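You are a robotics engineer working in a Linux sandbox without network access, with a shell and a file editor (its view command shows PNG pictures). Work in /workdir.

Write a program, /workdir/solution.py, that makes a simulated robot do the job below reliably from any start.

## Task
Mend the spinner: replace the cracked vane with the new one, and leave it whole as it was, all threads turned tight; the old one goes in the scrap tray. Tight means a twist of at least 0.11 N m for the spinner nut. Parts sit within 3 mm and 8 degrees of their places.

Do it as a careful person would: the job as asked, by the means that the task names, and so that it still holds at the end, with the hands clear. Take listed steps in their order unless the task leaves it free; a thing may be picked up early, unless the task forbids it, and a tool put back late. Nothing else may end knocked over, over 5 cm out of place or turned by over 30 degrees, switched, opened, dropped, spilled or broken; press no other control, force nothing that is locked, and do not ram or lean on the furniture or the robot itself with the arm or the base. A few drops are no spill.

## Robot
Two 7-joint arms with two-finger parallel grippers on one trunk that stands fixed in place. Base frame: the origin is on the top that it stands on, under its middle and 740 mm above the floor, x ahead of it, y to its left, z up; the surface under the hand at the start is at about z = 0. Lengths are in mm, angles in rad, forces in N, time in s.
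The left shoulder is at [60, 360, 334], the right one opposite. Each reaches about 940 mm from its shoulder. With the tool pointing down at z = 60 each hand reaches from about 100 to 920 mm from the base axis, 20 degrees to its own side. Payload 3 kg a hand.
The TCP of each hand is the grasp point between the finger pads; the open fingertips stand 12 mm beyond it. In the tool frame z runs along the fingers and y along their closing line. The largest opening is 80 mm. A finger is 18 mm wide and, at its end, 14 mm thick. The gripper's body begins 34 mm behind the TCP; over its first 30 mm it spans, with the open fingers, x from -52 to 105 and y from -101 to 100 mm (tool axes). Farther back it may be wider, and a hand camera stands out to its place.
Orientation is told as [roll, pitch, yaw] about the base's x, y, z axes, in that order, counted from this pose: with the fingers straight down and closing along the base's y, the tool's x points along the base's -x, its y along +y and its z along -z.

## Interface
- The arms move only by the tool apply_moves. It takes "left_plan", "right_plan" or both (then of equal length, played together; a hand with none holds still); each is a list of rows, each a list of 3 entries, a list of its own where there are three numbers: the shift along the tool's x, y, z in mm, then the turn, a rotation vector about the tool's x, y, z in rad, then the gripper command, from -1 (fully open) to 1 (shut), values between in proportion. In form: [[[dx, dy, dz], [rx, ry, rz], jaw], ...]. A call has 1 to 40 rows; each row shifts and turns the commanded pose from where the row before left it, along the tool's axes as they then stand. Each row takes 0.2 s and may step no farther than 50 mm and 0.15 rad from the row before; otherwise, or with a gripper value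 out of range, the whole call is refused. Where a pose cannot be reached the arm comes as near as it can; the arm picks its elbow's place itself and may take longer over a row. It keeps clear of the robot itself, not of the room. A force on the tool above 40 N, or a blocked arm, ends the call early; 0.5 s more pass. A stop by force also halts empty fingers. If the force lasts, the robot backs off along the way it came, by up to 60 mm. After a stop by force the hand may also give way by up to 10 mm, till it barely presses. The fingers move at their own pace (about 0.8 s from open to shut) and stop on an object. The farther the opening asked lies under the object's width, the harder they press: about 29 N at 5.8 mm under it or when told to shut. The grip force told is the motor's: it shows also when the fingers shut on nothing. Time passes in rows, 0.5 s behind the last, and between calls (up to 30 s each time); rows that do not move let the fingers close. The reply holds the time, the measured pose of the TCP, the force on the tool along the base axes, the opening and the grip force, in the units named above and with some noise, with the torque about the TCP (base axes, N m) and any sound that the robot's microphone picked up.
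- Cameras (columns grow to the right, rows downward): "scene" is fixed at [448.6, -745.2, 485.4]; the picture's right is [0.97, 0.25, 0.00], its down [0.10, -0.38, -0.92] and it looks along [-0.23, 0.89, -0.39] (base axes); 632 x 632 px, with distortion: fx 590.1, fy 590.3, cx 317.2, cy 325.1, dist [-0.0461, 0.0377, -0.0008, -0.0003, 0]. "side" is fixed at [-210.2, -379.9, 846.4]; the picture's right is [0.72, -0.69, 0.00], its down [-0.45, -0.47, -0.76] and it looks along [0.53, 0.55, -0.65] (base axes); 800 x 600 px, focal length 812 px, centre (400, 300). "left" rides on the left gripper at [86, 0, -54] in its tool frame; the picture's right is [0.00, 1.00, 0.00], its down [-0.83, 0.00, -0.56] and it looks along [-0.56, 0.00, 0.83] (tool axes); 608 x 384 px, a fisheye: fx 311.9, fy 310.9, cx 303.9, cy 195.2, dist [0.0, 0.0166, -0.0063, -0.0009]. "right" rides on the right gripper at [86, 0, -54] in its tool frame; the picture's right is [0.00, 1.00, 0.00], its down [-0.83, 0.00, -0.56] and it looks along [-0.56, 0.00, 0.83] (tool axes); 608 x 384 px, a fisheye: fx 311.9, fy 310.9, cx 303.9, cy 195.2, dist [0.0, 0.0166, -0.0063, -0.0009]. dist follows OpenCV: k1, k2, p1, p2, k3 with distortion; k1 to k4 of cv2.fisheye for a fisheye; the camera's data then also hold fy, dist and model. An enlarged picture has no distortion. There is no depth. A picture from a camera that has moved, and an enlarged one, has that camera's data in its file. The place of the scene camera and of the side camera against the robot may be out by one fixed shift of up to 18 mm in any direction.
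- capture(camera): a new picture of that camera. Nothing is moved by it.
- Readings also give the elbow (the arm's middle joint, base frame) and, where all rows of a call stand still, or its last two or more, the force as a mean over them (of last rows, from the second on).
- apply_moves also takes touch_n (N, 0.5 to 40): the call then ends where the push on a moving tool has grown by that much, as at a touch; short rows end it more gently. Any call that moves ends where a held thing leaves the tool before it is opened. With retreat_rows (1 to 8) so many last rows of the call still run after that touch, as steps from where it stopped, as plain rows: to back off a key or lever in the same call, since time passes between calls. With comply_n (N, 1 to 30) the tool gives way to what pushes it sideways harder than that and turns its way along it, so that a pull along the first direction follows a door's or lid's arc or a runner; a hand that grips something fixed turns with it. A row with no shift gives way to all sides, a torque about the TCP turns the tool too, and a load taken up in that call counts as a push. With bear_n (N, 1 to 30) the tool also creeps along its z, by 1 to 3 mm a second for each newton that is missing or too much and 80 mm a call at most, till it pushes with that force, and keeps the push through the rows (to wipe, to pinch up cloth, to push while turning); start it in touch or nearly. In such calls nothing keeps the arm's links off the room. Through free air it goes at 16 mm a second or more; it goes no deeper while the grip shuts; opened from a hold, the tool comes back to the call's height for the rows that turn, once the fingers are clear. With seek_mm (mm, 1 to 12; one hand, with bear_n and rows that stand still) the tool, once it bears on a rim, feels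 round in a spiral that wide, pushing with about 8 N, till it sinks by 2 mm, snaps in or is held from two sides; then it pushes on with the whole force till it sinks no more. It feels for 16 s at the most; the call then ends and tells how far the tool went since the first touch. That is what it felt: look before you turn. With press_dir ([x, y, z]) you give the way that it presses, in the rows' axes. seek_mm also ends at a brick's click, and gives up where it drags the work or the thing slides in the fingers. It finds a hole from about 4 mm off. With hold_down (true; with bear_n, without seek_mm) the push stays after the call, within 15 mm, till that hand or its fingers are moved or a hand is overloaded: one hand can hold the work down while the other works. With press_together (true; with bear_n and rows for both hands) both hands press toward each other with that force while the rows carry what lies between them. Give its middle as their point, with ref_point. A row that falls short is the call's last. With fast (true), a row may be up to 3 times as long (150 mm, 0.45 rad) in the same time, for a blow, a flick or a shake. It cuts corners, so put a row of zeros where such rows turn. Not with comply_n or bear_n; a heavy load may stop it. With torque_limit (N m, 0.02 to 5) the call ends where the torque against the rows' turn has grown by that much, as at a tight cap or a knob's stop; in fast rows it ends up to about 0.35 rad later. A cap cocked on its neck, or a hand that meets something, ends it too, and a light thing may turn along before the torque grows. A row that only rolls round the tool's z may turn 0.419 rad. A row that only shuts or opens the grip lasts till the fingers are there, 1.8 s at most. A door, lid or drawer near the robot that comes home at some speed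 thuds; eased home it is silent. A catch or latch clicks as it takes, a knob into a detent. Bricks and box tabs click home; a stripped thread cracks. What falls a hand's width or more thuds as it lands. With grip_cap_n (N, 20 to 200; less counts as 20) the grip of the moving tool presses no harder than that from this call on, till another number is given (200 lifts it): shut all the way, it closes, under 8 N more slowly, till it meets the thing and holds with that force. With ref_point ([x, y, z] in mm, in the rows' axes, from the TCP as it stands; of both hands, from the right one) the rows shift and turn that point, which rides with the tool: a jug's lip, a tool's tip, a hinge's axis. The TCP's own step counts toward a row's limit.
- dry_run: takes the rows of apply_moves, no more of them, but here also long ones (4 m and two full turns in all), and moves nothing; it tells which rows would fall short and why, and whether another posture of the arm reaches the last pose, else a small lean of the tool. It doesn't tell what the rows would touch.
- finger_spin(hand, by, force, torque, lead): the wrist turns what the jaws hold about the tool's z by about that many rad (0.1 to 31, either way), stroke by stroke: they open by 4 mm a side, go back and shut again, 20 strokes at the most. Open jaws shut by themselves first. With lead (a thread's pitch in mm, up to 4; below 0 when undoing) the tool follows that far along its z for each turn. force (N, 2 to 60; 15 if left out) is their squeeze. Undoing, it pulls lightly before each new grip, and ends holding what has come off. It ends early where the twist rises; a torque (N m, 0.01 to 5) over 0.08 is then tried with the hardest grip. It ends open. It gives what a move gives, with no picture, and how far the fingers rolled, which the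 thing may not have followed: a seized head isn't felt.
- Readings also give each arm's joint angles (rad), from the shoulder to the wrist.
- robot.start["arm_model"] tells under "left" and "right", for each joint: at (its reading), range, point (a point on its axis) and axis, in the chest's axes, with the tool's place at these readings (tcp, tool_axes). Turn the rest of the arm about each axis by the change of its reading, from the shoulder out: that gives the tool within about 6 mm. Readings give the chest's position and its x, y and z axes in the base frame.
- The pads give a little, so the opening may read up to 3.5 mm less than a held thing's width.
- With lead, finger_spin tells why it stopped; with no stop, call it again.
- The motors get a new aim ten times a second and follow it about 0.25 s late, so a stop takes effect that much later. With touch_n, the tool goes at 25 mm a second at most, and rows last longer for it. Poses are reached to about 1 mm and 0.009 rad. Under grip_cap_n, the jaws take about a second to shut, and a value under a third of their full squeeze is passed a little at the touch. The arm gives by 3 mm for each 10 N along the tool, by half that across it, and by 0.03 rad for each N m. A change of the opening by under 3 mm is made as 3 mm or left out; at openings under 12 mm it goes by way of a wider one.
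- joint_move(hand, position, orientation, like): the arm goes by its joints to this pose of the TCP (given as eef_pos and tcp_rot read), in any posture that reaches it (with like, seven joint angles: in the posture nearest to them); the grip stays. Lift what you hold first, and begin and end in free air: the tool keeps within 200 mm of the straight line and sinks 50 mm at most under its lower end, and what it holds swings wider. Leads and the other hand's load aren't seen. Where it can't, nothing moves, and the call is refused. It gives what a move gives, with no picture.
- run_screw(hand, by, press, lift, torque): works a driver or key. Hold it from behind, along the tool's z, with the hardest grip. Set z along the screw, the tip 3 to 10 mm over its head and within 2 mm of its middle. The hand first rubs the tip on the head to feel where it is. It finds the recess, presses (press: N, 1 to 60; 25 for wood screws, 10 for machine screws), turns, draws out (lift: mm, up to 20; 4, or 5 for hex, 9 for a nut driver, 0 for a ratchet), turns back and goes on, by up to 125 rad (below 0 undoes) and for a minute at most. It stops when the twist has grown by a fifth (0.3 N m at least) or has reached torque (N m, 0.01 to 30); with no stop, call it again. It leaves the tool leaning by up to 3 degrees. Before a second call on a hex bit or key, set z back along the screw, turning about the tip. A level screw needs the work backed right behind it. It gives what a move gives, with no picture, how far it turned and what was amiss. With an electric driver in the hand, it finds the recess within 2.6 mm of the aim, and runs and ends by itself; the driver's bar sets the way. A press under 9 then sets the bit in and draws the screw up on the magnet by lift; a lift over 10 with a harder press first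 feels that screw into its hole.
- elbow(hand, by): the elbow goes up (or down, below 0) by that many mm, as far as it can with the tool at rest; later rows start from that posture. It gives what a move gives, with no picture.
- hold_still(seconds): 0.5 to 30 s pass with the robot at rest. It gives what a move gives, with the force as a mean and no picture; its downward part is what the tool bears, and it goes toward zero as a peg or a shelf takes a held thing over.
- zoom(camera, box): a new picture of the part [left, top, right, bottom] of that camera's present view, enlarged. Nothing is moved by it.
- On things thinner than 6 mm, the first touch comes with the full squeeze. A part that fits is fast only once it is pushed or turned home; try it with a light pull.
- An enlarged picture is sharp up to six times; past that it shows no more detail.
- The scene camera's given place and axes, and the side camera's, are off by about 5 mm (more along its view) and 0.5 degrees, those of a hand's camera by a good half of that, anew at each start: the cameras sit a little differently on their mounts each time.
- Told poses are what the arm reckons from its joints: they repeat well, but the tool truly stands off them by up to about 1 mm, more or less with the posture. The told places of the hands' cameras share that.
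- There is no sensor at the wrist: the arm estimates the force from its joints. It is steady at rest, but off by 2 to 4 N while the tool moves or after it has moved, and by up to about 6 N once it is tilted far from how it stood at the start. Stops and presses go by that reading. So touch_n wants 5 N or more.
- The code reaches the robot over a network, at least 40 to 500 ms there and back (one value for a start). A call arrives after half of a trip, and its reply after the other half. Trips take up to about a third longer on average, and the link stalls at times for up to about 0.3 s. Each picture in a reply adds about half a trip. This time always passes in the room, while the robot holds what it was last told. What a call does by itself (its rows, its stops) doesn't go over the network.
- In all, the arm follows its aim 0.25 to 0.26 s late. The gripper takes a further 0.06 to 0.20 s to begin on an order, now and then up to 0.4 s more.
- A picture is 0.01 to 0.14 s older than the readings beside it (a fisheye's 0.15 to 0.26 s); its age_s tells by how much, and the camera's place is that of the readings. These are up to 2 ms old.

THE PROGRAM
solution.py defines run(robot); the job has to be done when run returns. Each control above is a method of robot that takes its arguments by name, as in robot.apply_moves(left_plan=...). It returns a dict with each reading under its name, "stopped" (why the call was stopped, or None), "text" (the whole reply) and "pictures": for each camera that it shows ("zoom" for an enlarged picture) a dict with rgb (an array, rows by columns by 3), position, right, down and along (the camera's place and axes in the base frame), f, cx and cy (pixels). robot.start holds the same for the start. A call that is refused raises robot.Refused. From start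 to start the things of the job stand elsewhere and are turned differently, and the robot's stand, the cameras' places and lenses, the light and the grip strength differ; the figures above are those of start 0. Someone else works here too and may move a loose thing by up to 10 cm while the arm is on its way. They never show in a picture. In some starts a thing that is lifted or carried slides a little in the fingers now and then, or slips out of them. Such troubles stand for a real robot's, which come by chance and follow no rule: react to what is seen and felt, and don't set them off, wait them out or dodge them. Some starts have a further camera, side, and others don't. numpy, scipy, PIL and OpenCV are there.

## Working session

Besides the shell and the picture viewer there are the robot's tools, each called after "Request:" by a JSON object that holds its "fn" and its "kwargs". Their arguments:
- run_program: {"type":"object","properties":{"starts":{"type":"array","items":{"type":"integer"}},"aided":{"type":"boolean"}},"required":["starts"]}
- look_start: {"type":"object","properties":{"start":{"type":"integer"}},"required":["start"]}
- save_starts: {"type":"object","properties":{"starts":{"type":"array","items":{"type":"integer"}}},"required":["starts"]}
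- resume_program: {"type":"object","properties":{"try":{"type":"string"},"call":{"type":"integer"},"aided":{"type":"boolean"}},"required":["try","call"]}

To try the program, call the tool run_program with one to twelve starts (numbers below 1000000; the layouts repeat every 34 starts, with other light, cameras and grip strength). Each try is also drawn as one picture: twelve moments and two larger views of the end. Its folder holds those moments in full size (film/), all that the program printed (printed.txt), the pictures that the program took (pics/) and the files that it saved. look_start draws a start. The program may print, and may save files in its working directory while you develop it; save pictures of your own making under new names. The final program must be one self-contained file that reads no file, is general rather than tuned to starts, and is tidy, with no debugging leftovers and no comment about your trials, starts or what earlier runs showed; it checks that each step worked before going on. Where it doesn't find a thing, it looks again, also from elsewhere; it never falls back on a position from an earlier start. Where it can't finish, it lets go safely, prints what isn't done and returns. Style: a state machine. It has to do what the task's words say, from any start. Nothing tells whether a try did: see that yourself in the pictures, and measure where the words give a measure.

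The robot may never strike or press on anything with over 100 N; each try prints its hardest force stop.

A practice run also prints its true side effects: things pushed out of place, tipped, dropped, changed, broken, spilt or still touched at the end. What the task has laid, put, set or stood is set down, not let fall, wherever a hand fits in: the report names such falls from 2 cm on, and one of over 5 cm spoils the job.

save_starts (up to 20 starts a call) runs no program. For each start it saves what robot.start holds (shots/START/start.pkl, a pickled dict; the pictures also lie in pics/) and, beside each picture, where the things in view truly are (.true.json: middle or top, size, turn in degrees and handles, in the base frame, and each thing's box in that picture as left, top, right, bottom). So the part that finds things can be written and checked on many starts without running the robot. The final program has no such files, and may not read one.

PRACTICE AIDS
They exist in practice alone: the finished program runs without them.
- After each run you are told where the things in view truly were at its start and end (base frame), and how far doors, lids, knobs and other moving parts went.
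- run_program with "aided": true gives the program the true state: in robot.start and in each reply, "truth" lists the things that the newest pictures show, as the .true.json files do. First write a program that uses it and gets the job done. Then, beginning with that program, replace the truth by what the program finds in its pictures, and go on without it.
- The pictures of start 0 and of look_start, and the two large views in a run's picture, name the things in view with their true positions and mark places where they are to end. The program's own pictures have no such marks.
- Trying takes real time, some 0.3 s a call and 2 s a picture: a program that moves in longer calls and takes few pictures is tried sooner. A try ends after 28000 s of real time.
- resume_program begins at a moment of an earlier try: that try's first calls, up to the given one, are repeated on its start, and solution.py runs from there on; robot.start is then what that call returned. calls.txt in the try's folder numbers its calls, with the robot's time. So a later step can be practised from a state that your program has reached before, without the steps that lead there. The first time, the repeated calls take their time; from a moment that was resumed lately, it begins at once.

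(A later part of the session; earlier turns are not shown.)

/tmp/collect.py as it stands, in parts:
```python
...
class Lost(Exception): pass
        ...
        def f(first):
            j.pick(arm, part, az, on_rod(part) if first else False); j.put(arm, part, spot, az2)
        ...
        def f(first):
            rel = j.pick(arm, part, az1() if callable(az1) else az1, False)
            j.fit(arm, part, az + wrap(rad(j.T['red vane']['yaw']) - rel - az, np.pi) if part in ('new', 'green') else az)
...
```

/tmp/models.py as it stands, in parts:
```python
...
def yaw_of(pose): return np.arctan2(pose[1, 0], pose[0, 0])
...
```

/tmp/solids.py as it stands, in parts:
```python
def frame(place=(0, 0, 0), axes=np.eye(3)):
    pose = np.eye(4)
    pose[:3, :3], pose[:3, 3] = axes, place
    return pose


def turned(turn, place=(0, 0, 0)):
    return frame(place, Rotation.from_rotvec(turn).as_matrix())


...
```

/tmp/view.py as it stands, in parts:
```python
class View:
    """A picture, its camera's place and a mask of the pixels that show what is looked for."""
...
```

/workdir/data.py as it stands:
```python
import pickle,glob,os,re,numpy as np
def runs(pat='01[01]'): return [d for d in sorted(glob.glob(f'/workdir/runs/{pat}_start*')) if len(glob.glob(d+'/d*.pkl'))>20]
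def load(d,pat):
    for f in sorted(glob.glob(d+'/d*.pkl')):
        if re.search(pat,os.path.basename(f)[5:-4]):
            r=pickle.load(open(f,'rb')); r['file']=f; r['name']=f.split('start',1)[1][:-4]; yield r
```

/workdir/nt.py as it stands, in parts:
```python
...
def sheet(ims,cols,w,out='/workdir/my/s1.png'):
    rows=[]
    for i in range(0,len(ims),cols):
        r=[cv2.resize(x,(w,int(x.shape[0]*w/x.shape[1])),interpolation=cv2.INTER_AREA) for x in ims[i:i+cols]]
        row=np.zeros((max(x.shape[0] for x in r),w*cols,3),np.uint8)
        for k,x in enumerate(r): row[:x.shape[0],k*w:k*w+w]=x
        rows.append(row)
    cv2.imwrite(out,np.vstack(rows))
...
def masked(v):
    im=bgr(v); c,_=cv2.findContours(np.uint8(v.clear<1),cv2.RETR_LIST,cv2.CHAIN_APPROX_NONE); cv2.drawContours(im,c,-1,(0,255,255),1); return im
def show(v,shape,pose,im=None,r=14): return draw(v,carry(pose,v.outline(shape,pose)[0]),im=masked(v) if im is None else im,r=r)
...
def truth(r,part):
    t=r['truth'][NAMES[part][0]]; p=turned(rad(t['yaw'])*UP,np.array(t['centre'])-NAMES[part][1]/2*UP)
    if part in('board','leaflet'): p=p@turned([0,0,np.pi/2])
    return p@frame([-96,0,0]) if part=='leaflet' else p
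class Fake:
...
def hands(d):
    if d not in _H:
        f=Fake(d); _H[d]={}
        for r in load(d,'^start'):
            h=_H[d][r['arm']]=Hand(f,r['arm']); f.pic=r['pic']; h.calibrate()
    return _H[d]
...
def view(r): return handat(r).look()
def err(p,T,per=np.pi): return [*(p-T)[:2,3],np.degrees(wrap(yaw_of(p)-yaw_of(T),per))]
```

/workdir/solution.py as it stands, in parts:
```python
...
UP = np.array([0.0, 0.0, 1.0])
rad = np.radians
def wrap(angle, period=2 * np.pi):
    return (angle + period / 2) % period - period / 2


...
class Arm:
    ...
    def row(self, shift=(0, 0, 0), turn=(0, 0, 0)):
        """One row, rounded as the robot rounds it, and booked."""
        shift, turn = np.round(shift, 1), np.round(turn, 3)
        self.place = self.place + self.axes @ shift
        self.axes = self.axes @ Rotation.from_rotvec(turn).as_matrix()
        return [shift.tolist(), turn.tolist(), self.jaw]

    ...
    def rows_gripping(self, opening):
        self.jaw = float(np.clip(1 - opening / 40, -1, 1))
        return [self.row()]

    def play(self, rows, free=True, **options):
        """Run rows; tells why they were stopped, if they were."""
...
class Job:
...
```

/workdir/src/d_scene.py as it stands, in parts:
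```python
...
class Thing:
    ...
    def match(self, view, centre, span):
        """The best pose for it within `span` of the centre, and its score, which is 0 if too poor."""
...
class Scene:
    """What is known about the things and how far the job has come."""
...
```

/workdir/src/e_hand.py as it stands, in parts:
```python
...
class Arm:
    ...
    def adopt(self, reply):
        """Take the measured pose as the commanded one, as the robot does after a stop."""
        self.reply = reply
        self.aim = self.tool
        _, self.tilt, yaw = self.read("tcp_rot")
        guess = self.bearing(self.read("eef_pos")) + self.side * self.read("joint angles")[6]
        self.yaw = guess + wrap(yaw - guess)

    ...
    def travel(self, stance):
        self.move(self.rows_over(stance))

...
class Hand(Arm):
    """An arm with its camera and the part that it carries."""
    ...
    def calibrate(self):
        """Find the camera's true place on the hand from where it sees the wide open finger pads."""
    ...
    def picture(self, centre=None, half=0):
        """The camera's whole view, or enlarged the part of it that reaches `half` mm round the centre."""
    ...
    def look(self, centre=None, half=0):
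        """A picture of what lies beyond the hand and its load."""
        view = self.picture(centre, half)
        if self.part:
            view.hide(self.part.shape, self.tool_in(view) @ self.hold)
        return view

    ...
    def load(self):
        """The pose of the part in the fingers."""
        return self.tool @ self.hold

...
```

```bash
cd /workdir && cat > n2.py <<'E'
from nt import *
CAL=pickle.load(open('my/cal.pkl','rb'))
D=[h.mount[:3,:3]@h.offset-CAL[d,n]-[.3,0,1.65] for d in runs() for n,h in hands(d).items()]
print(np.mean(D,0),np.std(D,0))
orf=View.refine; last=[0]
def rf(s,*a,**k):
    r=orf(s,*a,**k); last[0]=r[1]; return r
View.refine=rf
for d in runs():
    out=[]
    rs=list(load(d,'^start'))[-1],list(load(d,'^survey'))[-1]
    for r in rs:
        v=view(r)
        for mark in (LEAFLET_HEM,LEAFLET):
            sc=Scene(); t=sc.leaflet; t.mark=mark; t.least=0; p,s=t.match(sc.masked(v,t),BENCH_MIDDLE,400)
            out.append('%4.0f %4.0f %5.1f (%.2f %.2f)'%(*err(p,truth(r,'leaflet')),s,last[0]))
    for k in ('board','foot','tray','new'):
        t=getattr(sc,k); t.match(sc.masked(v,t),BENCH_MIDDLE,400); out.append('%.2f'%last[0])
    print(d[-3:],'|'.join(out))
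E
python3 n2.py
```

```text
[ 0.0464134  -0.04591499  0.07160865] [0.33181125 0.37708553 0.31255627]
rt0 -143 -397 -18.6 (0.02 0.06)| -16    4  -1.9 (0.06 0.23)| 112  -33  -2.8 (0.07 0.30)|-528 -263 -18.5 (0.03 0.22)|0.98|0.93|0.53|0.88
t12    7    4  -1.3 (0.07 0.28)|  83  341  -7.7 (0.02 0.21)|  -2  125  -0.1 (0.17 0.62)| -29  -92 -17.1 (0.02 0.12)|0.96|0.96|0.51|0.88
t17    8 -127   0.6 (0.06 0.23)| -20   -4   1.1 (0.20 0.63)| 115   51  -0.6 (0.11 0.38)| -53   35 -25.9 (0.02 0.11)|0.96|0.91|0.50|0.95
t19    2 -164   0.1 (0.04 0.17)|  27 -287  14.3 (0.01 0.08)|   1 -112  -0.1 (0.18 0.67)| -54   22 -24.3 (0.02 0.11)|0.97|0.97|0.55|0.90
rt2  253   14   0.1 (0.04 0.08)|  76    3  -4.5 (0.02 0.25)|   2   -2  -0.5 (0.32 0.98)| -89 -199  24.9 (0.03 0.20)|0.96|0.90|0.36|0.88
rt9  281   35   1.7 (0.05 0.08)| 103  341  -8.2 (0.02 0.30)|  -9 -126   0.3 (0.16 0.60)| -50  -47 -19.9 (0.02 0.13)|1.00|0.96|0.50|0.94
rt1   59  133 -16.6 (0.05 0.19)| -21    2  -0.2 (0.27 0.68)|  -8 -126   0.1 (0.23 0.72)| -24 -144  -5.3 (0.04 0.25)|0.98|0.92|0.54|0.88
t10  284  189  -1.0 (0.06 0.13)|  41 -201  25.3 (0.02 0.10)|  -0   -4  -0.3 (0.31 0.98)| -67 -224  18.2 (0.01 0.11)|0.94|0.94|0.58|0.90
t11   -2    8   0.0 (0.17 0.56)|  37 -208  28.3 (0.02 0.07)| -10 -110  -0.3 (0.25 0.72)| -75 -190  27.6 (0.02 0.11)|0.97|0.30|0.64|0.93
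t13 -133 -341 -15.4 (0.04 0.14)|  14 -201  11.7 (0.01 0.08)|   2 -128  -0.6 (0.22 0.70)| -22 -121 -10.1 (0.04 0.24)|0.98|0.92|0.49|0.93
t14  166  142   0.1 (0.06 0.14)| 255  361  -3.2 (0.03 0.24)|  -7  -56  -0.0 (0.16 0.64)| -32  -27 -15.4 (0.02 0.11)|0.98|0.96|0.56|0.80
t15    6   -1  -1.7 (0.07 0.29)| -19    1  -0.3 (0.19 0.61)|   4 -152  -0.4 (0.17 0.67)| -55  -38  21.8 (0.04 0.23)|0.96|0.89|0.56|0.92
rt3    3    4   1.1 (0.20 0.61)|  43 -249  18.6 (0.01 0.07)|   6 -129   0.0 (0.25 0.80)|-193   33   9.7 (0.02 0.14)|0.99|0.98|0.41|0.94
rt4    4   -2   1.3 (0.08 0.47)|   2 -107  11.0 (0.03 0.16)| -14  134   9.1 (0.04 0.16)| -45 -128 -17.0 (0.02 0.13)|0.99|0.88|0.48|0.91
rt5   -0  -29   0.3 (0.07 0.26)|-267 -411  14.0 (0.00 0.00)| -25  134  11.0 (0.03 0.12)|   7  183 -16.9 (0.02 0.12)|0.95|0.87|0.58|0.86
rt6    8   -1   0.8 (0.09 0.44)| -18   -3  -0.1 (0.24 0.66)|  12  127  -6.5 (0.06 0.23)| -31 -114 -18.0 (0.04 0.27)|1.00|0.88|0.52|0.91
rt7    1   -3   0.2 (0.14 0.46)| -20   -1   0.0 (0.18 0.57)|  69  116 -24.1 (0.07 0.24)|-150   83  -8.2 (0.02 0.15)|0.96|0.88|0.58|0.92
rt8  233  -44   0.7 (0.01 0.02)| 112  -47  -6.1 (0.00 0.20)|   2 -128  -0.2 (0.25 0.78)|-517 -226 -16.1 (0.03 0.24)|0.95|0.93|0.61|0.81
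```

```bash
cd /workdir && cat > src/z_dev.py <<'E'


# ================================================================ development wrapper
import pickle, traceback
LOG = open('log.txt', 'w', buffering=1)
def log(*a): print(*a, file=LOG)
TN = {'nut': ('spinner nut', 14), 'washer': ('thrust washer', 9), 'green vane': ('green vane', 40), 'spacer': ('vane spacer', 14), 'cracked vane': ('cracked vane', 40), 'new vane': ('new vane', 40), 'red vane': ('red vane', 40), 'spinner': ('spinner foot', 216), 'vane board': ('vane board', 24), 'scrap tray': ('scrap tray', 8), 'leaflet': ('spinner leaflet', 266)}
class Spy:
    def __init__(s, robot):
        s.robot, s.start, s.Refused = robot, robot.start, robot.Refused; s.T = {}; s.upd(robot.start); s.n = 0; s.hook = None
        s.rec = open('rec.pkl', 'wb'); s.keep('start', {}, robot.start)
    def keep(s, name, kw, r):
        r = dict(r); r['pictures'] = {k: dict(p, rgb=cv2.imencode('.png', p['rgb'])[1]) for k, p in r.get('pictures', {}).items()}
        pickle.dump((name, kw, r), s.rec); s.rec.flush()
    def upd(s, r):
        out = []
        for t in r.get('truth', []):
            n = t['name']
            if n == 'scrap': t = dict(t, centre=t['top'], tilt=0); n = 'scrap tray'
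            elif n == 'scrap tray': continue
            if 'centre' not in t or 'yaw' not in t: continue
            if n == 'vane spacer' and abs(t['centre'][2] - 89) < 2.5 and (n not in s.T or abs(s.T[n]['centre'][2] - 89) > 2.5) and norm(np.subtract(t['centre'], s.T.get('spinner foot', t)['centre'])[:2]) < 5: n = 'low spacer'
            t = dict(t); o = s.T.get(n)
            if o is None or np.abs(np.array(t['centre']) - o['shown'][:3]).max() > 1.1 or abs(t['yaw'] - o['shown'][3]) > 1.1 or abs(t['tilt'] - o['shown'][4]) > 0.9:
                t['shown'] = np.r_[t['centre'], t['yaw'], t['tilt']]; out.append(f"{n} {t['shown'].astype(int).tolist()}")
            else: t['shown'] = o['shown']
            s.T[n] = t
        return out
    def __getattr__(s, name):
        def call(**kw):
            if s.hook: kw = s.hook(name, kw) or kw
            r = getattr(s.robot, name)(**kw); s.n += 1; s.keep(name, kw, r)
            moved = s.upd(r)
            h = 'left' if 'left_plan' in kw or kw.get('hand') == 'left' else 'right'
            if name == 'dry_run':
                if 'every row' not in r['text']: log(f'#{s.n} dry', h, r['text'][:200].replace('\n', ' | '))
            elif h + '_eef_pos' in r:
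                extra = [l[:110] for l in r['text'].split('\n') if not l.startswith(('left', 'right', 'chest', 'clock', 'head'))]
                log(f"#{s.n} {r['clock']:.1f} {h[0]}", r[h+'_eef_pos'], r[h+'_tcp_rot'], 'F', r[h+'_ft_force'], 'M', r[h+'_moment'][2], 'o', r[h+'_opening'], 'q', np.round(r[h+'_joint angles'], 1).tolist(), extra or '')
            if moved: log('      >>', '; '.join(moved))
            return r
        return call
def instrument(spy):
    shares = []
    def cmp(name, pose):
        if pose is None: return 'none'
        out = f'{np.round(pose[:3, 3], 1).tolist()} y{np.degrees(yaw_of(pose)):.1f} t{np.degrees(np.arccos(min(1, pose[2, 2]))):.1f}'
        t = spy.T.get(TN[name][0])
        if t:
            p = turned(rad(t['yaw'])*UP, np.array(t['centre']) - TN[name][1]/2*UP)
            if name in ('vane board', 'leaflet'): p = p @ turned([0, 0, np.pi/2])
            if name == 'leaflet': p = p @ frame([-96, 0, 0])
            out += f' ERR {np.round((pose - p)[:3, 3], 1).tolist()}'
            if name not in ('nut', 'washer', 'spacer'): out += f' {np.degrees(wrap(yaw_of(pose) - yaw_of(p), np.pi)):.1f}'
        return out
    def patch(cls, name, after):
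        old = getattr(cls, name)
        def new(*a, **k):
            r = old(*a, **k); after(r, *a); return r
        setattr(cls, name, new)
    def tell(what, *a): log(f'   @{spy.n}', what, *a, 'sh', [round(float(x), 2) for x in shares[-3:]]); shares.clear()
    patch(View, 'refine', lambda r, *a: shares.append(r[1]))
    patch(View, 'search', lambda r, *a: shares.append(r[0][0]))
    patch(Thing, 'match', lambda r, t, *a: tell('match', t.name, cmp(t.name, r[0]), f'score {r[1]:.2f}'))
    patch(Part, 'locate', lambda r, t, *a: tell('locate', t.name, cmp(t.name, r)))
    patch(Scene, 'find_tip', lambda r, s, *a: tell('tip', r, cmp('spinner', s.foot.pose)))
    patch(Hand, 'inspect', lambda r, h: tell('inspect', h.part.name, r, cmp(h.part.name, h.load), 'hold', np.round(h.hold[:3, 3], 1).tolist()))
    patch(Hand, 'calibrate', lambda r, h: tell('calibrate', h.name, np.round(h.offset, 1).tolist()))
    patch(Hand, 'lower', lambda r, h, *a: log(f'   lower {r:.1f}'))
    patch(Job, 'resists', lambda r, j: log('   resists', r))
    patch(Job, 'plan', lambda r, j, *a: log('   plan', j.option and (j.option.hand.name, round(float(j.option.cost), 1), [np.round(s*[1, 1, 1, 57.3, 57.3]).astype(int).tolist() for s in j.option.stances])))
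    def state(name):
        old = getattr(Job, name)
        def new(j):
            log(f'== {name} {j.part.name}'); spy.state, spy.job = name, j
            try: return old(j)
            except Trouble as e: log('!! TROUBLE', e); raise
        new.__name__ = name; setattr(Job, name, new)
    for n in STATES:
        if hasattr(Job, n): state(n)
STATES = 'survey search approach grasp unscrew lift park scrap set_down fit verify screw tighten check recover finish stand_up'.split()
def run(robot):
    spy = Spy(robot); instrument(spy)
    try: EXPERIMENT(spy) if 'EXPERIMENT' in globals() else Job(spy).run()
    except Exception: log(traceback.format_exc()); raise
E
cat > build.sh <<'E'
#!/bin/sh
# build.sh final | dev [extra file]
cd /workdir
if [ "$1" = final ]; then cat src/[a-f]_*.py > solution.py; else cat src/[a-f]_*.py src/z_dev.py $2 > solution.py; fi
python3 -m py_compile solution.py
E
chmod +x build.sh; cat > x1.py <<'E'
def EXPERIMENT(spy):
    j = Job(spy); j.calibrate(); j.use(j.right); h = j.hand
    for x, z, tilt, o in ((330, 400, 0, 80), (330, 400, 15, 80), (330, 400, 34, 80), (330, 400, 34, 0), (330, 400, 15, 0), (330,400,0,0)):
        h.rows_gripping(o); h.play([h.row()]); h.travel(np.r_[x, 40, z, 0, rad(tilt)]); h.look()
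E
./build.sh dev x1.py
```

```text
(no output)
```

Request:
{"fn": "run_program", "kwargs": {"starts": [0,5,9,11,12,14,16,17,18,20,21,23], "aided": true}}

```text
start 0: the program ran to its end; ended at 16 s after 21 calls; force stops 0; side effects: none; picture: runs/012_start0/film.png
truly, at the start (base frame, mm): spinner foot middle [260.0, 123.0, 108.0], turned -63.0 degrees; red vane middle [260.0, 123.0, 62.0], turned -63.0 degrees; vane spacer middle [260.0, 123.0, 89.0], turned -63.0 degrees; new vane middle [314.0, 359.0, 29.0], turned -87.0 degrees; vane spacer middle [260.0, 123.0, 143.0], turned -63.0 degrees; green vane middle [260.0, 123.0, 170.0], turned -63.0 degrees; thrust washer middle [260.0, 123.0, 194.0], turned -63.0 degrees; spinner nut middle [260.0, 123.0, 208.0], turned -63.0 degrees; cracked vane middle [260.0, 123.0, 116.0], turned -63.0 degrees; scrap top [346.0, -153.0, 4.0], turned -104.0 degrees; spinner leaflet middle [571.0, 103.0, 133.0], turned -88.0 degrees; scrap tray middle [346.0, -153.0, 15.0], turned -104.0 degrees; vane board middle [313.0, 359.0, 12.0], turned -88.0 degrees
truly, at the end (base frame, mm): spinner foot middle [260.0, 123.0, 108.0], turned -63.0 degrees; red vane middle [260.0, 123.0, 62.0], turned -63.0 degrees; vane spacer middle [260.0, 123.0, 89.0], turned -63.0 degrees; new vane middle [314.0, 359.0, 29.0], turned -87.0 degrees; vane spacer middle [260.0, 123.0, 143.0], turned -63.0 degrees; green vane middle [260.0, 123.0, 170.0], turned -63.0 degrees; thrust washer middle [260.0, 123.0, 194.0], turned -63.0 degrees; spinner nut middle [260.0, 123.0, 208.0], turned -63.0 degrees; cracked vane middle [260.0, 123.0, 116.0], turned -63.0 degrees; scrap top [346.0, -153.0, 4.0], turned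 -104.0 degrees; spinner leaflet middle [571.0, 103.0, 133.0], turned -88.0 degrees; vane board middle [313.0, 359.0, 12.0], turned -88.0 degrees; scrap tray middle [346.0, -153.0, 15.0], turned -104.0 degrees

start 5: the program ran to its end; ended at 17 s after 21 calls; force stops 0; side effects: none; picture: runs/012_start5/film.png
truly, at the start (base frame, mm): spinner foot middle [204.0, 32.0, 108.0], turned -112.0 degrees; red vane middle [204.0, 32.0, 62.0], turned -112.0 degrees; vane spacer middle [204.0, 32.0, 89.0], turned -112.0 degrees; new vane middle [296.0, 325.0, 29.0], turned -86.0 degrees; vane spacer middle [204.0, 32.0, 143.0], turned -112.0 degrees; green vane middle [204.0, 32.0, 170.0], turned -112.0 degrees; thrust washer middle [204.0, 32.0, 194.0], turned -112.0 degrees; spinner nut middle [204.0, 32.0, 208.0], turned -112.0 degrees; cracked vane middle [204.0, 32.0, 116.0], turned -112.0 degrees; scrap top [307.0, -193.0, 4.0], turned -84.0 degrees; spinner leaflet middle [561.0, 78.0, 133.0], turned -86.0 degrees
truly, at the end (base frame, mm): spinner foot middle [204.0, 32.0, 108.0], turned -112.0 degrees; red vane middle [204.0, 32.0, 62.0], turned -112.0 degrees; vane spacer middle [204.0, 32.0, 89.0], turned -112.0 degrees; new vane middle [296.0, 325.0, 29.0], turned -86.0 degrees; vane spacer middle [204.0, 32.0, 143.0], turned -112.0 degrees; green vane middle [204.0, 32.0, 170.0], turned -112.0 degrees; thrust washer middle [204.0, 32.0, 194.0], turned -112.0 degrees; spinner nut middle [204.0, 32.0, 208.0], turned -112.0 degrees; cracked vane middle [204.0, 32.0, 116.0], turned -112.0 degrees; scrap top [307.0, -193.0, 4.0], turned -84.0 degrees; spinner leaflet middle [561.0, 78.0, 133.0], turned -86.0 degrees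; vane board middle [296.0, 325.0, 12.0], turned -86.0 degrees

start 9: the program ran to its end; ended at 19 s after 21 calls; force stops 0; side effects: none; picture: runs/012_start9/film.png
truly, at the start (base frame, mm): spinner foot middle [299.0, 78.0, 108.0], turned -41.0 degrees; red vane middle [299.0, 78.0, 62.0], turned -41.0 degrees; vane spacer middle [299.0, 78.0, 89.0], turned -41.0 degrees; new vane middle [320.0, 367.0, 29.0], turned -93.0 degrees; vane spacer middle [299.0, 78.0, 143.0], turned -41.0 degrees; green vane middle [299.0, 78.0, 170.0], turned -41.0 degrees; thrust washer middle [299.0, 78.0, 194.0], turned -41.0 degrees; spinner nut middle [299.0, 78.0, 208.0], turned -41.0 degrees; cracked vane middle [299.0, 78.0, 116.0], turned -41.0 degrees; scrap top [333.0, -170.0, 4.0], turned -100.0 degrees; spinner leaflet middle [549.0, 86.0, 133.0], turned -94.0 degrees
truly, at the end (base frame, mm): spinner foot middle [299.0, 78.0, 108.0], turned -41.0 degrees; red vane middle [299.0, 78.0, 62.0], turned -41.0 degrees; vane spacer middle [299.0, 78.0, 89.0], turned -41.0 degrees; new vane middle [320.0, 367.0, 29.0], turned -93.0 degrees; vane spacer middle [299.0, 78.0, 143.0], turned -41.0 degrees; green vane middle [299.0, 78.0, 170.0], turned -41.0 degrees; thrust washer middle [299.0, 78.0, 194.0], turned -41.0 degrees; spinner nut middle [299.0, 78.0, 208.0], turned -41.0 degrees; cracked vane middle [299.0, 78.0, 116.0], turned -41.0 degrees; scrap top [333.0, -170.0, 4.0], turned -100.0 degrees; spinner leaflet middle [549.0, 86.0, 133.0], turned -94.0 degrees; vane board middle [320.0, 367.0, 12.0], turned -94.0 degrees; scrap tray middle [333.0, -170.0, 15.0], turned -100.0 degrees

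start 11: the program ran to its end; ended at 19 s after 21 calls; force stops 0; side effects: none; picture: runs/012_start11/film.png
truly, at the start (base frame, mm): spinner foot middle [227.0, 20.0, 108.0], turned -28.0 degrees; red vane middle [227.0, 20.0, 62.0], turned -28.0 degrees; vane spacer middle [227.0, 20.0, 89.0], turned -28.0 degrees; new vane middle [339.0, 329.0, 29.0], turned -94.0 degrees; vane spacer middle [227.0, 20.0, 143.0], turned -28.0 degrees; green vane middle [227.0, 20.0, 170.0], turned -28.0 degrees; thrust washer middle [227.0, 20.0, 194.0], turned -28.0 degrees; spinner nut middle [227.0, 20.0, 208.0], turned -28.0 degrees; cracked vane middle [227.0, 20.0, 116.0], turned -28.0 degrees; scrap top [293.0, -176.0, 4.0], turned -89.0 degrees; spinner leaflet middle [565.0, 45.0, 133.0], turned -94.0 degrees
truly, at the end (base frame, mm): spinner foot middle [227.0, 20.0, 108.0], turned -28.0 degrees; red vane middle [227.0, 20.0, 62.0], turned -28.0 degrees; vane spacer middle [227.0, 20.0, 89.0], turned -28.0 degrees; new vane middle [339.0, 329.0, 29.0], turned -94.0 degrees; vane spacer middle [227.0, 20.0, 143.0], turned -28.0 degrees; green vane middle [227.0, 20.0, 170.0], turned -28.0 degrees; thrust washer middle [227.0, 20.0, 194.0], turned -28.0 degrees; spinner nut middle [227.0, 20.0, 208.0], turned -28.0 degrees; cracked vane middle [227.0, 20.0, 116.0], turned -28.0 degrees; scrap top [293.0, -176.0, 4.0], turned -89.0 degrees; spinner leaflet middle [565.0, 45.0, 133.0], turned -94.0 degrees; vane board middle [339.0, 329.0, 12.0], turned -94.0 degrees

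start 12: the program ran to its end; ended at 18 s after 21 calls; force stops 0; side effects: none; picture: runs/012_start12/film.png
truly, at the start (base frame, mm): spinner foot middle [126.0, 30.0, 108.0], turned -86.0 degrees; red vane middle [126.0, 30.0, 62.0], turned -86.0 degrees; vane spacer middle [126.0, 30.0, 89.0], turned -86.0 degrees; new vane middle [313.0, 315.0, 29.0], turned -88.0 degrees; vane spacer middle [126.0, 30.0, 143.0], turned -86.0 degrees; green vane middle [126.0, 30.0, 170.0], turned -86.0 degrees; thrust washer middle [126.0, 30.0, 194.0], turned -86.0 degrees; spinner nut middle [126.0, 30.0, 208.0], turned -86.0 degrees; cracked vane middle [126.0, 30.0, 116.0], turned -86.0 degrees; scrap top [315.0, -165.0, 4.0], turned -103.0 degrees; spinner leaflet middle [570.0, 59.0, 133.0], turned -88.0 degrees
truly, at the end (base frame, mm): spinner foot middle [126.0, 30.0, 108.0], turned -86.0 degrees; red vane middle [126.0, 30.0, 62.0], turned -86.0 degrees; vane spacer middle [126.0, 30.0, 89.0], turned -86.0 degrees; new vane middle [313.0, 315.0, 29.0], turned -88.0 degrees; vane spacer middle [126.0, 30.0, 143.0], turned -86.0 degrees; green vane middle [126.0, 30.0, 170.0], turned -86.0 degrees; thrust washer middle [126.0, 30.0, 194.0], turned -86.0 degrees; spinner nut middle [126.0, 30.0, 208.0], turned -86.0 degrees; cracked vane middle [126.0, 30.0, 116.0], turned -86.0 degrees; scrap top [315.0, -165.0, 4.0], turned -103.0 degrees; spinner leaflet middle [570.0, 59.0, 133.0], turned -88.0 degrees; vane board middle [313.0, 315.0, 12.0], turned -88.0 degrees; scrap tray middle [315.0, -165.0, 15.0], turned -103.0 degrees

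start 14: the program ran to its end; ended at 25 s after 21 calls; force stops 0; side effects: none; picture: runs/012_start14/film.png
truly, at the start (base frame, mm): spinner foot middle [254.0, 28.0, 108.0], turned -115.0 degrees; red vane middle [254.0, 28.0, 62.0], turned -115.0 degrees; vane spacer middle [254.0, 28.0, 89.0], turned -115.0 degrees; new vane middle [342.0, 345.0, 29.0], turned -98.0 degrees; vane spacer middle [254.0, 28.0, 143.0], turned -115.0 degrees; green vane middle [254.0, 28.0, 170.0], turned -115.0 degrees; thrust washer middle [254.0, 28.0, 194.0], turned -115.0 degrees; spinner nut middle [254.0, 28.0, 208.0], turned -115.0 degrees; cracked vane middle [254.0, 28.0, 116.0], turned -115.0 degrees; scrap top [307.0, -190.0, 4.0], turned -86.0 degrees; spinner leaflet middle [549.0, 48.0, 133.0], turned -98.0 degrees
truly, at the end (base frame, mm): spinner foot middle [254.0, 28.0, 108.0], turned -115.0 degrees; red vane middle [254.0, 28.0, 62.0], turned -115.0 degrees; vane spacer middle [254.0, 28.0, 89.0], turned -115.0 degrees; new vane middle [342.0, 345.0, 29.0], turned -98.0 degrees; vane spacer middle [254.0, 28.0, 143.0], turned -115.0 degrees; green vane middle [254.0, 28.0, 170.0], turned -115.0 degrees; thrust washer middle [254.0, 28.0, 194.0], turned -115.0 degrees; spinner nut middle [254.0, 28.0, 208.0], turned -115.0 degrees; cracked vane middle [254.0, 28.0, 116.0], turned -115.0 degrees; scrap top [307.0, -190.0, 4.0], turned -86.0 degrees; spinner leaflet middle [549.0, 48.0, 133.0], turned -98.0 degrees; vane board middle [342.0, 345.0, 12.0], turned -98.0 degrees

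start 16: the program ran to its end; ended at 17 s after 21 calls; force stops 0; side effects: none; picture: runs/012_start16/film.png
truly, at the start (base frame, mm): spinner foot middle [242.0, 113.0, 108.0], turned -84.0 degrees; red vane middle [242.0, 113.0, 62.0], turned -84.0 degrees; vane spacer middle [242.0, 113.0, 89.0], turned -84.0 degrees; new vane middle [314.0, 311.0, 29.0], turned -87.0 degrees; vane spacer middle [242.0, 113.0, 143.0], turned -84.0 degrees; green vane middle [242.0, 113.0, 170.0], turned -84.0 degrees; thrust washer middle [242.0, 113.0, 194.0], turned -84.0 degrees; spinner nut middle [242.0, 113.0, 208.0], turned -84.0 degrees; cracked vane middle [242.0, 113.0, 116.0], turned -84.0 degrees; scrap top [323.0, -211.0, 4.0], turned -75.0 degrees; spinner leaflet middle [572.0, 57.0, 133.0], turned -87.0 degrees
truly, at the end (base frame, mm): spinner foot middle [242.0, 113.0, 108.0], turned -84.0 degrees; red vane middle [242.0, 113.0, 62.0], turned -84.0 degrees; vane spacer middle [242.0, 113.0, 89.0], turned -84.0 degrees; new vane middle [314.0, 311.0, 29.0], turned -87.0 degrees; vane spacer middle [242.0, 113.0, 143.0], turned -84.0 degrees; green vane middle [242.0, 113.0, 170.0], turned -84.0 degrees; thrust washer middle [242.0, 113.0, 194.0], turned -84.0 degrees; spinner nut middle [242.0, 113.0, 208.0], turned -84.0 degrees; cracked vane middle [242.0, 113.0, 116.0], turned -84.0 degrees; scrap top [323.0, -211.0, 4.0], turned -75.0 degrees; spinner leaflet middle [572.0, 57.0, 133.0], turned -87.0 degrees; vane board middle [313.0, 311.0, 12.0], turned -87.0 degrees

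start 17: the program ran to its end; ended at 25 s after 21 calls; force stops 0; side effects: none; picture: runs/012_start17/film.png
truly, at the start (base frame, mm): spinner foot middle [353.0, 11.0, 108.0], turned -48.0 degrees; red vane middle [353.0, 11.0, 62.0], turned -48.0 degrees; vane spacer middle [353.0, 11.0, 89.0], turned -48.0 degrees; new vane middle [309.0, 268.0, 29.0], turned -87.0 degrees; vane spacer middle [353.0, 11.0, 143.0], turned -48.0 degrees; green vane middle [353.0, 11.0, 170.0], turned -48.0 degrees; thrust washer middle [353.0, 11.0, 194.0], turned -48.0 degrees; spinner nut middle [353.0, 11.0, 208.0], turned -48.0 degrees; cracked vane middle [353.0, 11.0, 116.0], turned -48.0 degrees; scrap top [306.0, -220.0, 4.0], turned -95.0 degrees; spinner leaflet middle [567.0, 13.0, 133.0], turned -88.0 degrees; scrap tray middle [306.0, -220.0, 15.0], turned -95.0 degrees
truly, at the end (base frame, mm): spinner foot middle [353.0, 11.0, 108.0], turned -48.0 degrees; red vane middle [353.0, 11.0, 62.0], turned -48.0 degrees; vane spacer middle [353.0, 11.0, 89.0], turned -48.0 degrees; new vane middle [309.0, 268.0, 29.0], turned -87.0 degrees; vane spacer middle [353.0, 11.0, 143.0], turned -48.0 degrees; green vane middle [353.0, 11.0, 170.0], turned -48.0 degrees; thrust washer middle [353.0, 11.0, 194.0], turned -48.0 degrees; spinner nut middle [353.0, 11.0, 208.0], turned -48.0 degrees; cracked vane middle [353.0, 11.0, 116.0], turned -48.0 degrees; scrap top [306.0, -220.0, 4.0], turned -95.0 degrees; spinner leaflet middle [567.0, 13.0, 133.0], turned -88.0 degrees; vane board middle [309.0, 268.0, 12.0], turned -87.0 degrees

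start 18: the program ran to its end; ended at 22 s after 21 calls; force stops 0; side effects: none; picture: runs/012_start18/film.png
truly, at the start (base frame, mm): spinner foot middle [202.0, 34.0, 108.0], turned -51.0 degrees; red vane middle [202.0, 34.0, 62.0], turned -51.0 degrees; vane spacer middle [202.0, 34.0, 89.0], turned -51.0 degrees; new vane middle [299.0, 332.0, 29.0], turned -90.0 degrees; vane spacer middle [202.0, 34.0, 143.0], turned -51.0 degrees; green vane middle [202.0, 34.0, 170.0], turned -51.0 degrees; thrust washer middle [202.0, 34.0, 194.0], turned -51.0 degrees; spinner nut middle [202.0, 34.0, 208.0], turned -51.0 degrees; cracked vane middle [202.0, 34.0, 116.0], turned -51.0 degrees; scrap top [322.0, -193.0, 4.0], turned -97.0 degrees; spinner leaflet middle [545.0, 66.0, 133.0], turned -90.0 degrees; scrap tray middle [322.0, -193.0, 15.0], turned -97.0 degrees
truly, at the end (base frame, mm): spinner foot middle [202.0, 34.0, 108.0], turned -51.0 degrees; red vane middle [202.0, 34.0, 62.0], turned -51.0 degrees; vane spacer middle [202.0, 34.0, 89.0], turned -51.0 degrees; new vane middle [299.0, 332.0, 29.0], turned -90.0 degrees; vane spacer middle [202.0, 34.0, 143.0], turned -51.0 degrees; green vane middle [202.0, 34.0, 170.0], turned -51.0 degrees; thrust washer middle [202.0, 34.0, 194.0], turned -51.0 degrees; spinner nut middle [202.0, 34.0, 208.0], turned -51.0 degrees; cracked vane middle [202.0, 34.0, 116.0], turned -51.0 degrees; scrap top [322.0, -193.0, 4.0], turned -97.0 degrees; spinner leaflet middle [545.0, 66.0, 133.0], turned -90.0 degrees; vane board middle [299.0, 332.0, 12.0], turned -90.0 degrees

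start 20: the program ran to its end; ended at 16 s after 21 calls; force stops 0; side effects: none; picture: runs/012_start20/film.png
truly, at the start (base frame, mm): spinner foot middle [329.0, 115.0, 108.0], turned -53.0 degrees; red vane middle [329.0, 115.0, 62.0], turned -53.0 degrees; vane spacer middle [329.0, 115.0, 89.0], turned -53.0 degrees; new vane middle [341.0, 396.0, 29.0], turned -97.0 degrees; vane spacer middle [329.0, 115.0, 143.0], turned -53.0 degrees; green vane middle [329.0, 115.0, 170.0], turned -53.0 degrees; thrust washer middle [329.0, 115.0, 194.0], turned -53.0 degrees; spinner nut middle [329.0, 115.0, 208.0], turned -53.0 degrees; cracked vane middle [329.0, 115.0, 116.0], turned -53.0 degrees; scrap top [314.0, -170.0, 4.0], turned -76.0 degrees; vane board middle [341.0, 396.0, 12.0], turned -97.0 degrees; spinner leaflet middle [552.0, 101.0, 133.0], turned -97.0 degrees
truly, at the end (base frame, mm): spinner foot middle [329.0, 115.0, 108.0], turned -53.0 degrees; red vane middle [329.0, 115.0, 62.0], turned -53.0 degrees; vane spacer middle [329.0, 115.0, 89.0], turned -53.0 degrees; new vane middle [341.0, 396.0, 29.0], turned -97.0 degrees; vane spacer middle [329.0, 115.0, 143.0], turned -53.0 degrees; green vane middle [329.0, 115.0, 170.0], turned -53.0 degrees; thrust washer middle [329.0, 115.0, 194.0], turned -53.0 degrees; spinner nut middle [329.0, 115.0, 208.0], turned -53.0 degrees; cracked vane middle [329.0, 115.0, 116.0], turned -53.0 degrees; scrap top [314.0, -170.0, 4.0], turned -76.0 degrees; spinner leaflet middle [552.0, 101.0, 133.0], turned -97.0 degrees; vane board middle [341.0, 396.0, 12.0], turned -97.0 degrees; scrap tray middle [314.0, -170.0, 15.0], turned -76.0 degrees

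start 21: the program ran to its end; ended at 21 s after 21 calls; force stops 0; side effects: none; picture: runs/012_start21/film.png
truly, at the start (base frame, mm): spinner foot middle [184.0, 100.0, 108.0], turned -55.0 degrees; red vane middle [184.0, 100.0, 62.0], turned -55.0 degrees; vane spacer middle [184.0, 100.0, 89.0], turned -55.0 degrees; new vane middle [331.0, 354.0, 29.0], turned -94.0 degrees; vane spacer middle [184.0, 100.0, 143.0], turned -55.0 degrees; green vane middle [184.0, 100.0, 170.0], turned -55.0 degrees; thrust washer middle [184.0, 100.0, 194.0], turned -55.0 degrees; spinner nut middle [184.0, 100.0, 208.0], turned -55.0 degrees; cracked vane middle [184.0, 100.0, 116.0], turned -55.0 degrees; scrap top [329.0, -182.0, 4.0], turned -80.0 degrees; spinner leaflet middle [556.0, 70.0, 133.0], turned -95.0 degrees; vane board middle [331.0, 354.0, 12.0], turned -94.0 degrees
truly, at the end (base frame, mm): spinner foot middle [184.0, 100.0, 108.0], turned -55.0 degrees; red vane middle [184.0, 100.0, 62.0], turned -55.0 degrees; vane spacer middle [184.0, 100.0, 89.0], turned -55.0 degrees; new vane middle [331.0, 354.0, 29.0], turned -94.0 degrees; vane spacer middle [184.0, 100.0, 143.0], turned -55.0 degrees; green vane middle [184.0, 100.0, 170.0], turned -55.0 degrees; thrust washer middle [184.0, 100.0, 194.0], turned -55.0 degrees; spinner nut middle [184.0, 100.0, 208.0], turned -55.0 degrees; cracked vane middle [184.0, 100.0, 116.0], turned -55.0 degrees; scrap top [329.0, -182.0, 4.0], turned -80.0 degrees; spinner leaflet middle [556.0, 70.0, 133.0], turned -95.0 degrees; vane board middle [331.0, 354.0, 12.0], turned -94.0 degrees

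start 23: the program ran to its end; ended at 23 s after 21 calls; force stops 0; side effects: none; picture: runs/012_start23/film.png
truly, at the start (base frame, mm): spinner foot middle [185.0, 23.0, 108.0], turned -116.0 degrees; red vane middle [185.0, 23.0, 62.0], turned -116.0 degrees; vane spacer middle [185.0, 23.0, 89.0], turned -116.0 degrees; new vane middle [306.0, 352.0, 29.0], turned -87.0 degrees; vane spacer middle [185.0, 23.0, 143.0], turned -116.0 degrees; green vane middle [185.0, 23.0, 170.0], turned -116.0 degrees; thrust washer middle [185.0, 23.0, 194.0], turned -116.0 degrees; spinner nut middle [185.0, 23.0, 208.0], turned -116.0 degrees; cracked vane middle [185.0, 23.0, 116.0], turned -116.0 degrees; scrap top [349.0, -216.0, 4.0], turned -101.0 degrees; spinner leaflet middle [563.0, 97.0, 133.0], turned -88.0 degrees
truly, at the end (base frame, mm): spinner foot middle [185.0, 23.0, 108.0], turned -116.0 degrees; red vane middle [185.0, 23.0, 62.0], turned -116.0 degrees; vane spacer middle [185.0, 23.0, 89.0], turned -116.0 degrees; new vane middle [306.0, 352.0, 29.0], turned -87.0 degrees; vane spacer middle [185.0, 23.0, 143.0], turned -116.0 degrees; green vane middle [185.0, 23.0, 170.0], turned -116.0 degrees; thrust washer middle [185.0, 23.0, 194.0], turned -116.0 degrees; spinner nut middle [185.0, 23.0, 208.0], turned -116.0 degrees; cracked vane middle [185.0, 23.0, 116.0], turned -116.0 degrees; scrap top [349.0, -216.0, 4.0], turned -101.0 degrees; spinner leaflet middle [563.0, 97.0, 133.0], turned -88.0 degrees; vane board middle [306.0, 352.0, 12.0], turned -87.0 degrees
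```

```bash
cd /workdir && cat >> nt.py <<'E'
def record(d):
    out=[]
    with open(d+'/rec.pkl','rb') as f:
        while True:
            try: n,kw,r=pickle.load(f)
            except (EOFError,pickle.UnpicklingError): return out
            r['pictures']={k:dict(p,rgb=cv2.imdecode(p['rgb'],1)) for k,p in r['pictures'].items()}; out.append((n,kw,r))
class End(Exception): pass
class Replay:
    class Refused(Exception): pass
    def __init__(s,d): s.rec=record(d); s.start=s.rec[0][2]; s.i=0
    def __getattr__(s,name):
        def call(**kw):
            s.i+=1
            if s.i>=len(s.rec): raise End('out of record')
            n,k,r=s.rec[s.i]
            if n!=name: raise End(f'diverged at {s.i}: {name} for {n}')
            return r
        return call
def truths(rec,upto=None):
    T={}
    for n,k,r in rec[:upto]:
        for t in r.get('truth',[]):
            nm=t['name']
            if nm=='scrap': t=dict(t,centre=t['top'],tilt=0); nm='scrap tray'
            elif nm=='scrap tray': continue
            if nm=='vane spacer' and abs(t['centre'][2]-89)<2.5: continue
            T[nm]=t
    return dict(truth=T)
def pics(d):
    """(index, hand, view, truth) of every picture of a recorded run"""
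    rp=Replay(d); f=Fake.__new__(Fake); f.start=rp.start; H={n:Hand(f,n) for n in('left','right')}
    for i,(n,kw,r) in enumerate(rp.rec):
        for h in H.values():
            if h.name+'_eef_pos' in r: h.adopt(r)
        if n in('capture','zoom'):
            h=H[kw['camera']]; f.pic=list(r['pictures'].values())[0]
            if not h.calibrated: h.calibrate(); continue
            yield i,h,h.picture(),truths(rp.rec,i+1)
E
cat > n3.py <<'E'
from nt import *
orf=View.refine; last=[0]
def rf(s,*a,**k):
    r=orf(s,*a,**k); last[0]=r[1]; return r
View.refine=rf
ims=[]
for d in sorted(glob.glob('runs/012_*')):
    out=[]
    for i,h,v,r in pics(d):
        sc=Scene(); t=sc.leaflet; t.least=0; p,s=t.match(sc.masked(v,t),BENCH_MIDDLE,400)
        out.append('%4.0f %4.0f %5.1f (%.2f %.2f)'%(*err(p,truth(r,'leaflet')),s,last[0]))
        if d.endswith('t14'): ims.append(show(sc.masked(v,t),LEAFLET,p))
    print(d[-3:],'|'.join(out))
sheet(ims,3,520)
E
rm -f my/s1.png; python3 n3.py
```

```text
rt0    2   -5   0.1 (0.19 0.55)|  -1   -5   0.2 (0.32 0.83)| -20  134  11.4 (0.03 0.12)| -23  165  11.3 (0.02 0.10)|   4   -7   0.1 (0.28 0.74)|   5   -6   0.0 (0.19 0.56)
t11   -1   -2  -0.5 (0.23 0.59)|  -1   -3  -0.3 (0.32 0.81)| -10 -110  -0.3 (0.25 0.72)|  -8  199  10.8 (0.03 0.15)|  -1   -4  -0.4 (0.25 0.66)|   0   -4  -0.4 (0.23 0.60)
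t12    3   -1  -0.0 (0.17 0.50)|   1   -1   0.0 (0.26 0.72)|  -2  126  -0.1 (0.18 0.66)| -47  273  13.6 (0.02 0.10)|   6   -3   0.0 (0.22 0.61)|   4   -3  -0.2 (0.18 0.54)
t14    4   -2  -0.7 (0.13 0.44)|   2   -2  -0.1 (0.23 0.80)|  -6  -49   0.1 (0.17 0.66)|-523 -291  -5.0 (0.02 0.13)|   1   -2  -0.1 (0.19 0.67)|   3   -3  -0.3 (0.16 0.56)
t16    1   -0  -1.8 (0.12 0.38)|  -3   -1  -0.6 (0.23 0.72)|  71  114 -25.6 (0.07 0.23)|   2   -1  -2.1 (0.14 0.59)|  -0   -3  -0.8 (0.24 0.71)|   1   -5  -0.7 (0.16 0.53)
t17   12   -3  -2.2 (0.13 0.43)|  20   17  -4.9 (0.10 0.36)| 114   52  -0.7 (0.11 0.38)| -49  179  -2.0 (0.00 0.00)|   5   -6   0.6 (0.21 0.69)|  12   -3  -2.4 (0.14 0.48)
t18    1   -7  -0.2 (0.20 0.56)|   1   -7  -0.0 (0.29 0.78)|   0 -131   0.1 (0.23 0.73)|  -0   -7   0.1 (0.20 0.77)|   1   -7  -0.1 (0.29 0.77)|   1   -8  -0.4 (0.22 0.63)
t20   -1   -3  -0.4 (0.16 0.56)|  -1   -3  -0.4 (0.24 0.76)| -19 -128  -0.2 (0.17 0.59)| -17 -126  -0.2 (0.08 0.38)|  -0   -5  -0.5 (0.23 0.73)|  -1   -4  -0.5 (0.17 0.62)
t21   -1   -3   0.2 (0.16 0.58)|  -1   -2   0.2 (0.24 0.80)| -12 -128   0.3 (0.19 0.61)|-543 -288  -4.5 (0.07 0.46)|  -1   -3   0.3 (0.21 0.68)|  -1   -3   0.1 (0.16 0.59)
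t23    3   -5   0.3 (0.17 0.53)|   2   -5   0.3 (0.26 0.76)| 118  -38  -0.2 (0.08 0.36)|-550 -309 -10.5 (0.08 0.49)|   2   -5   0.3 (0.25 0.70)|   2   -5   0.3 (0.18 0.57)
rt5   -1   -4   0.2 (0.19 0.54)|  -2   -4   0.4 (0.26 0.70)| -24  133  10.8 (0.03 0.14)| -29  164  11.5 (0.02 0.12)|   0   -3   0.3 (0.20 0.53)|   1   -6  -0.1 (0.22 0.61)
rt9    0    4   0.6 (0.13 0.50)|  -1    0   0.5 (0.16 0.64)|  -9 -127   0.4 (0.16 0.61)|-118  198  -7.1 (0.03 0.18)|  -1   -3   0.3 (0.19 0.71)|   0    4   0.4 (0.12 0.46)
```

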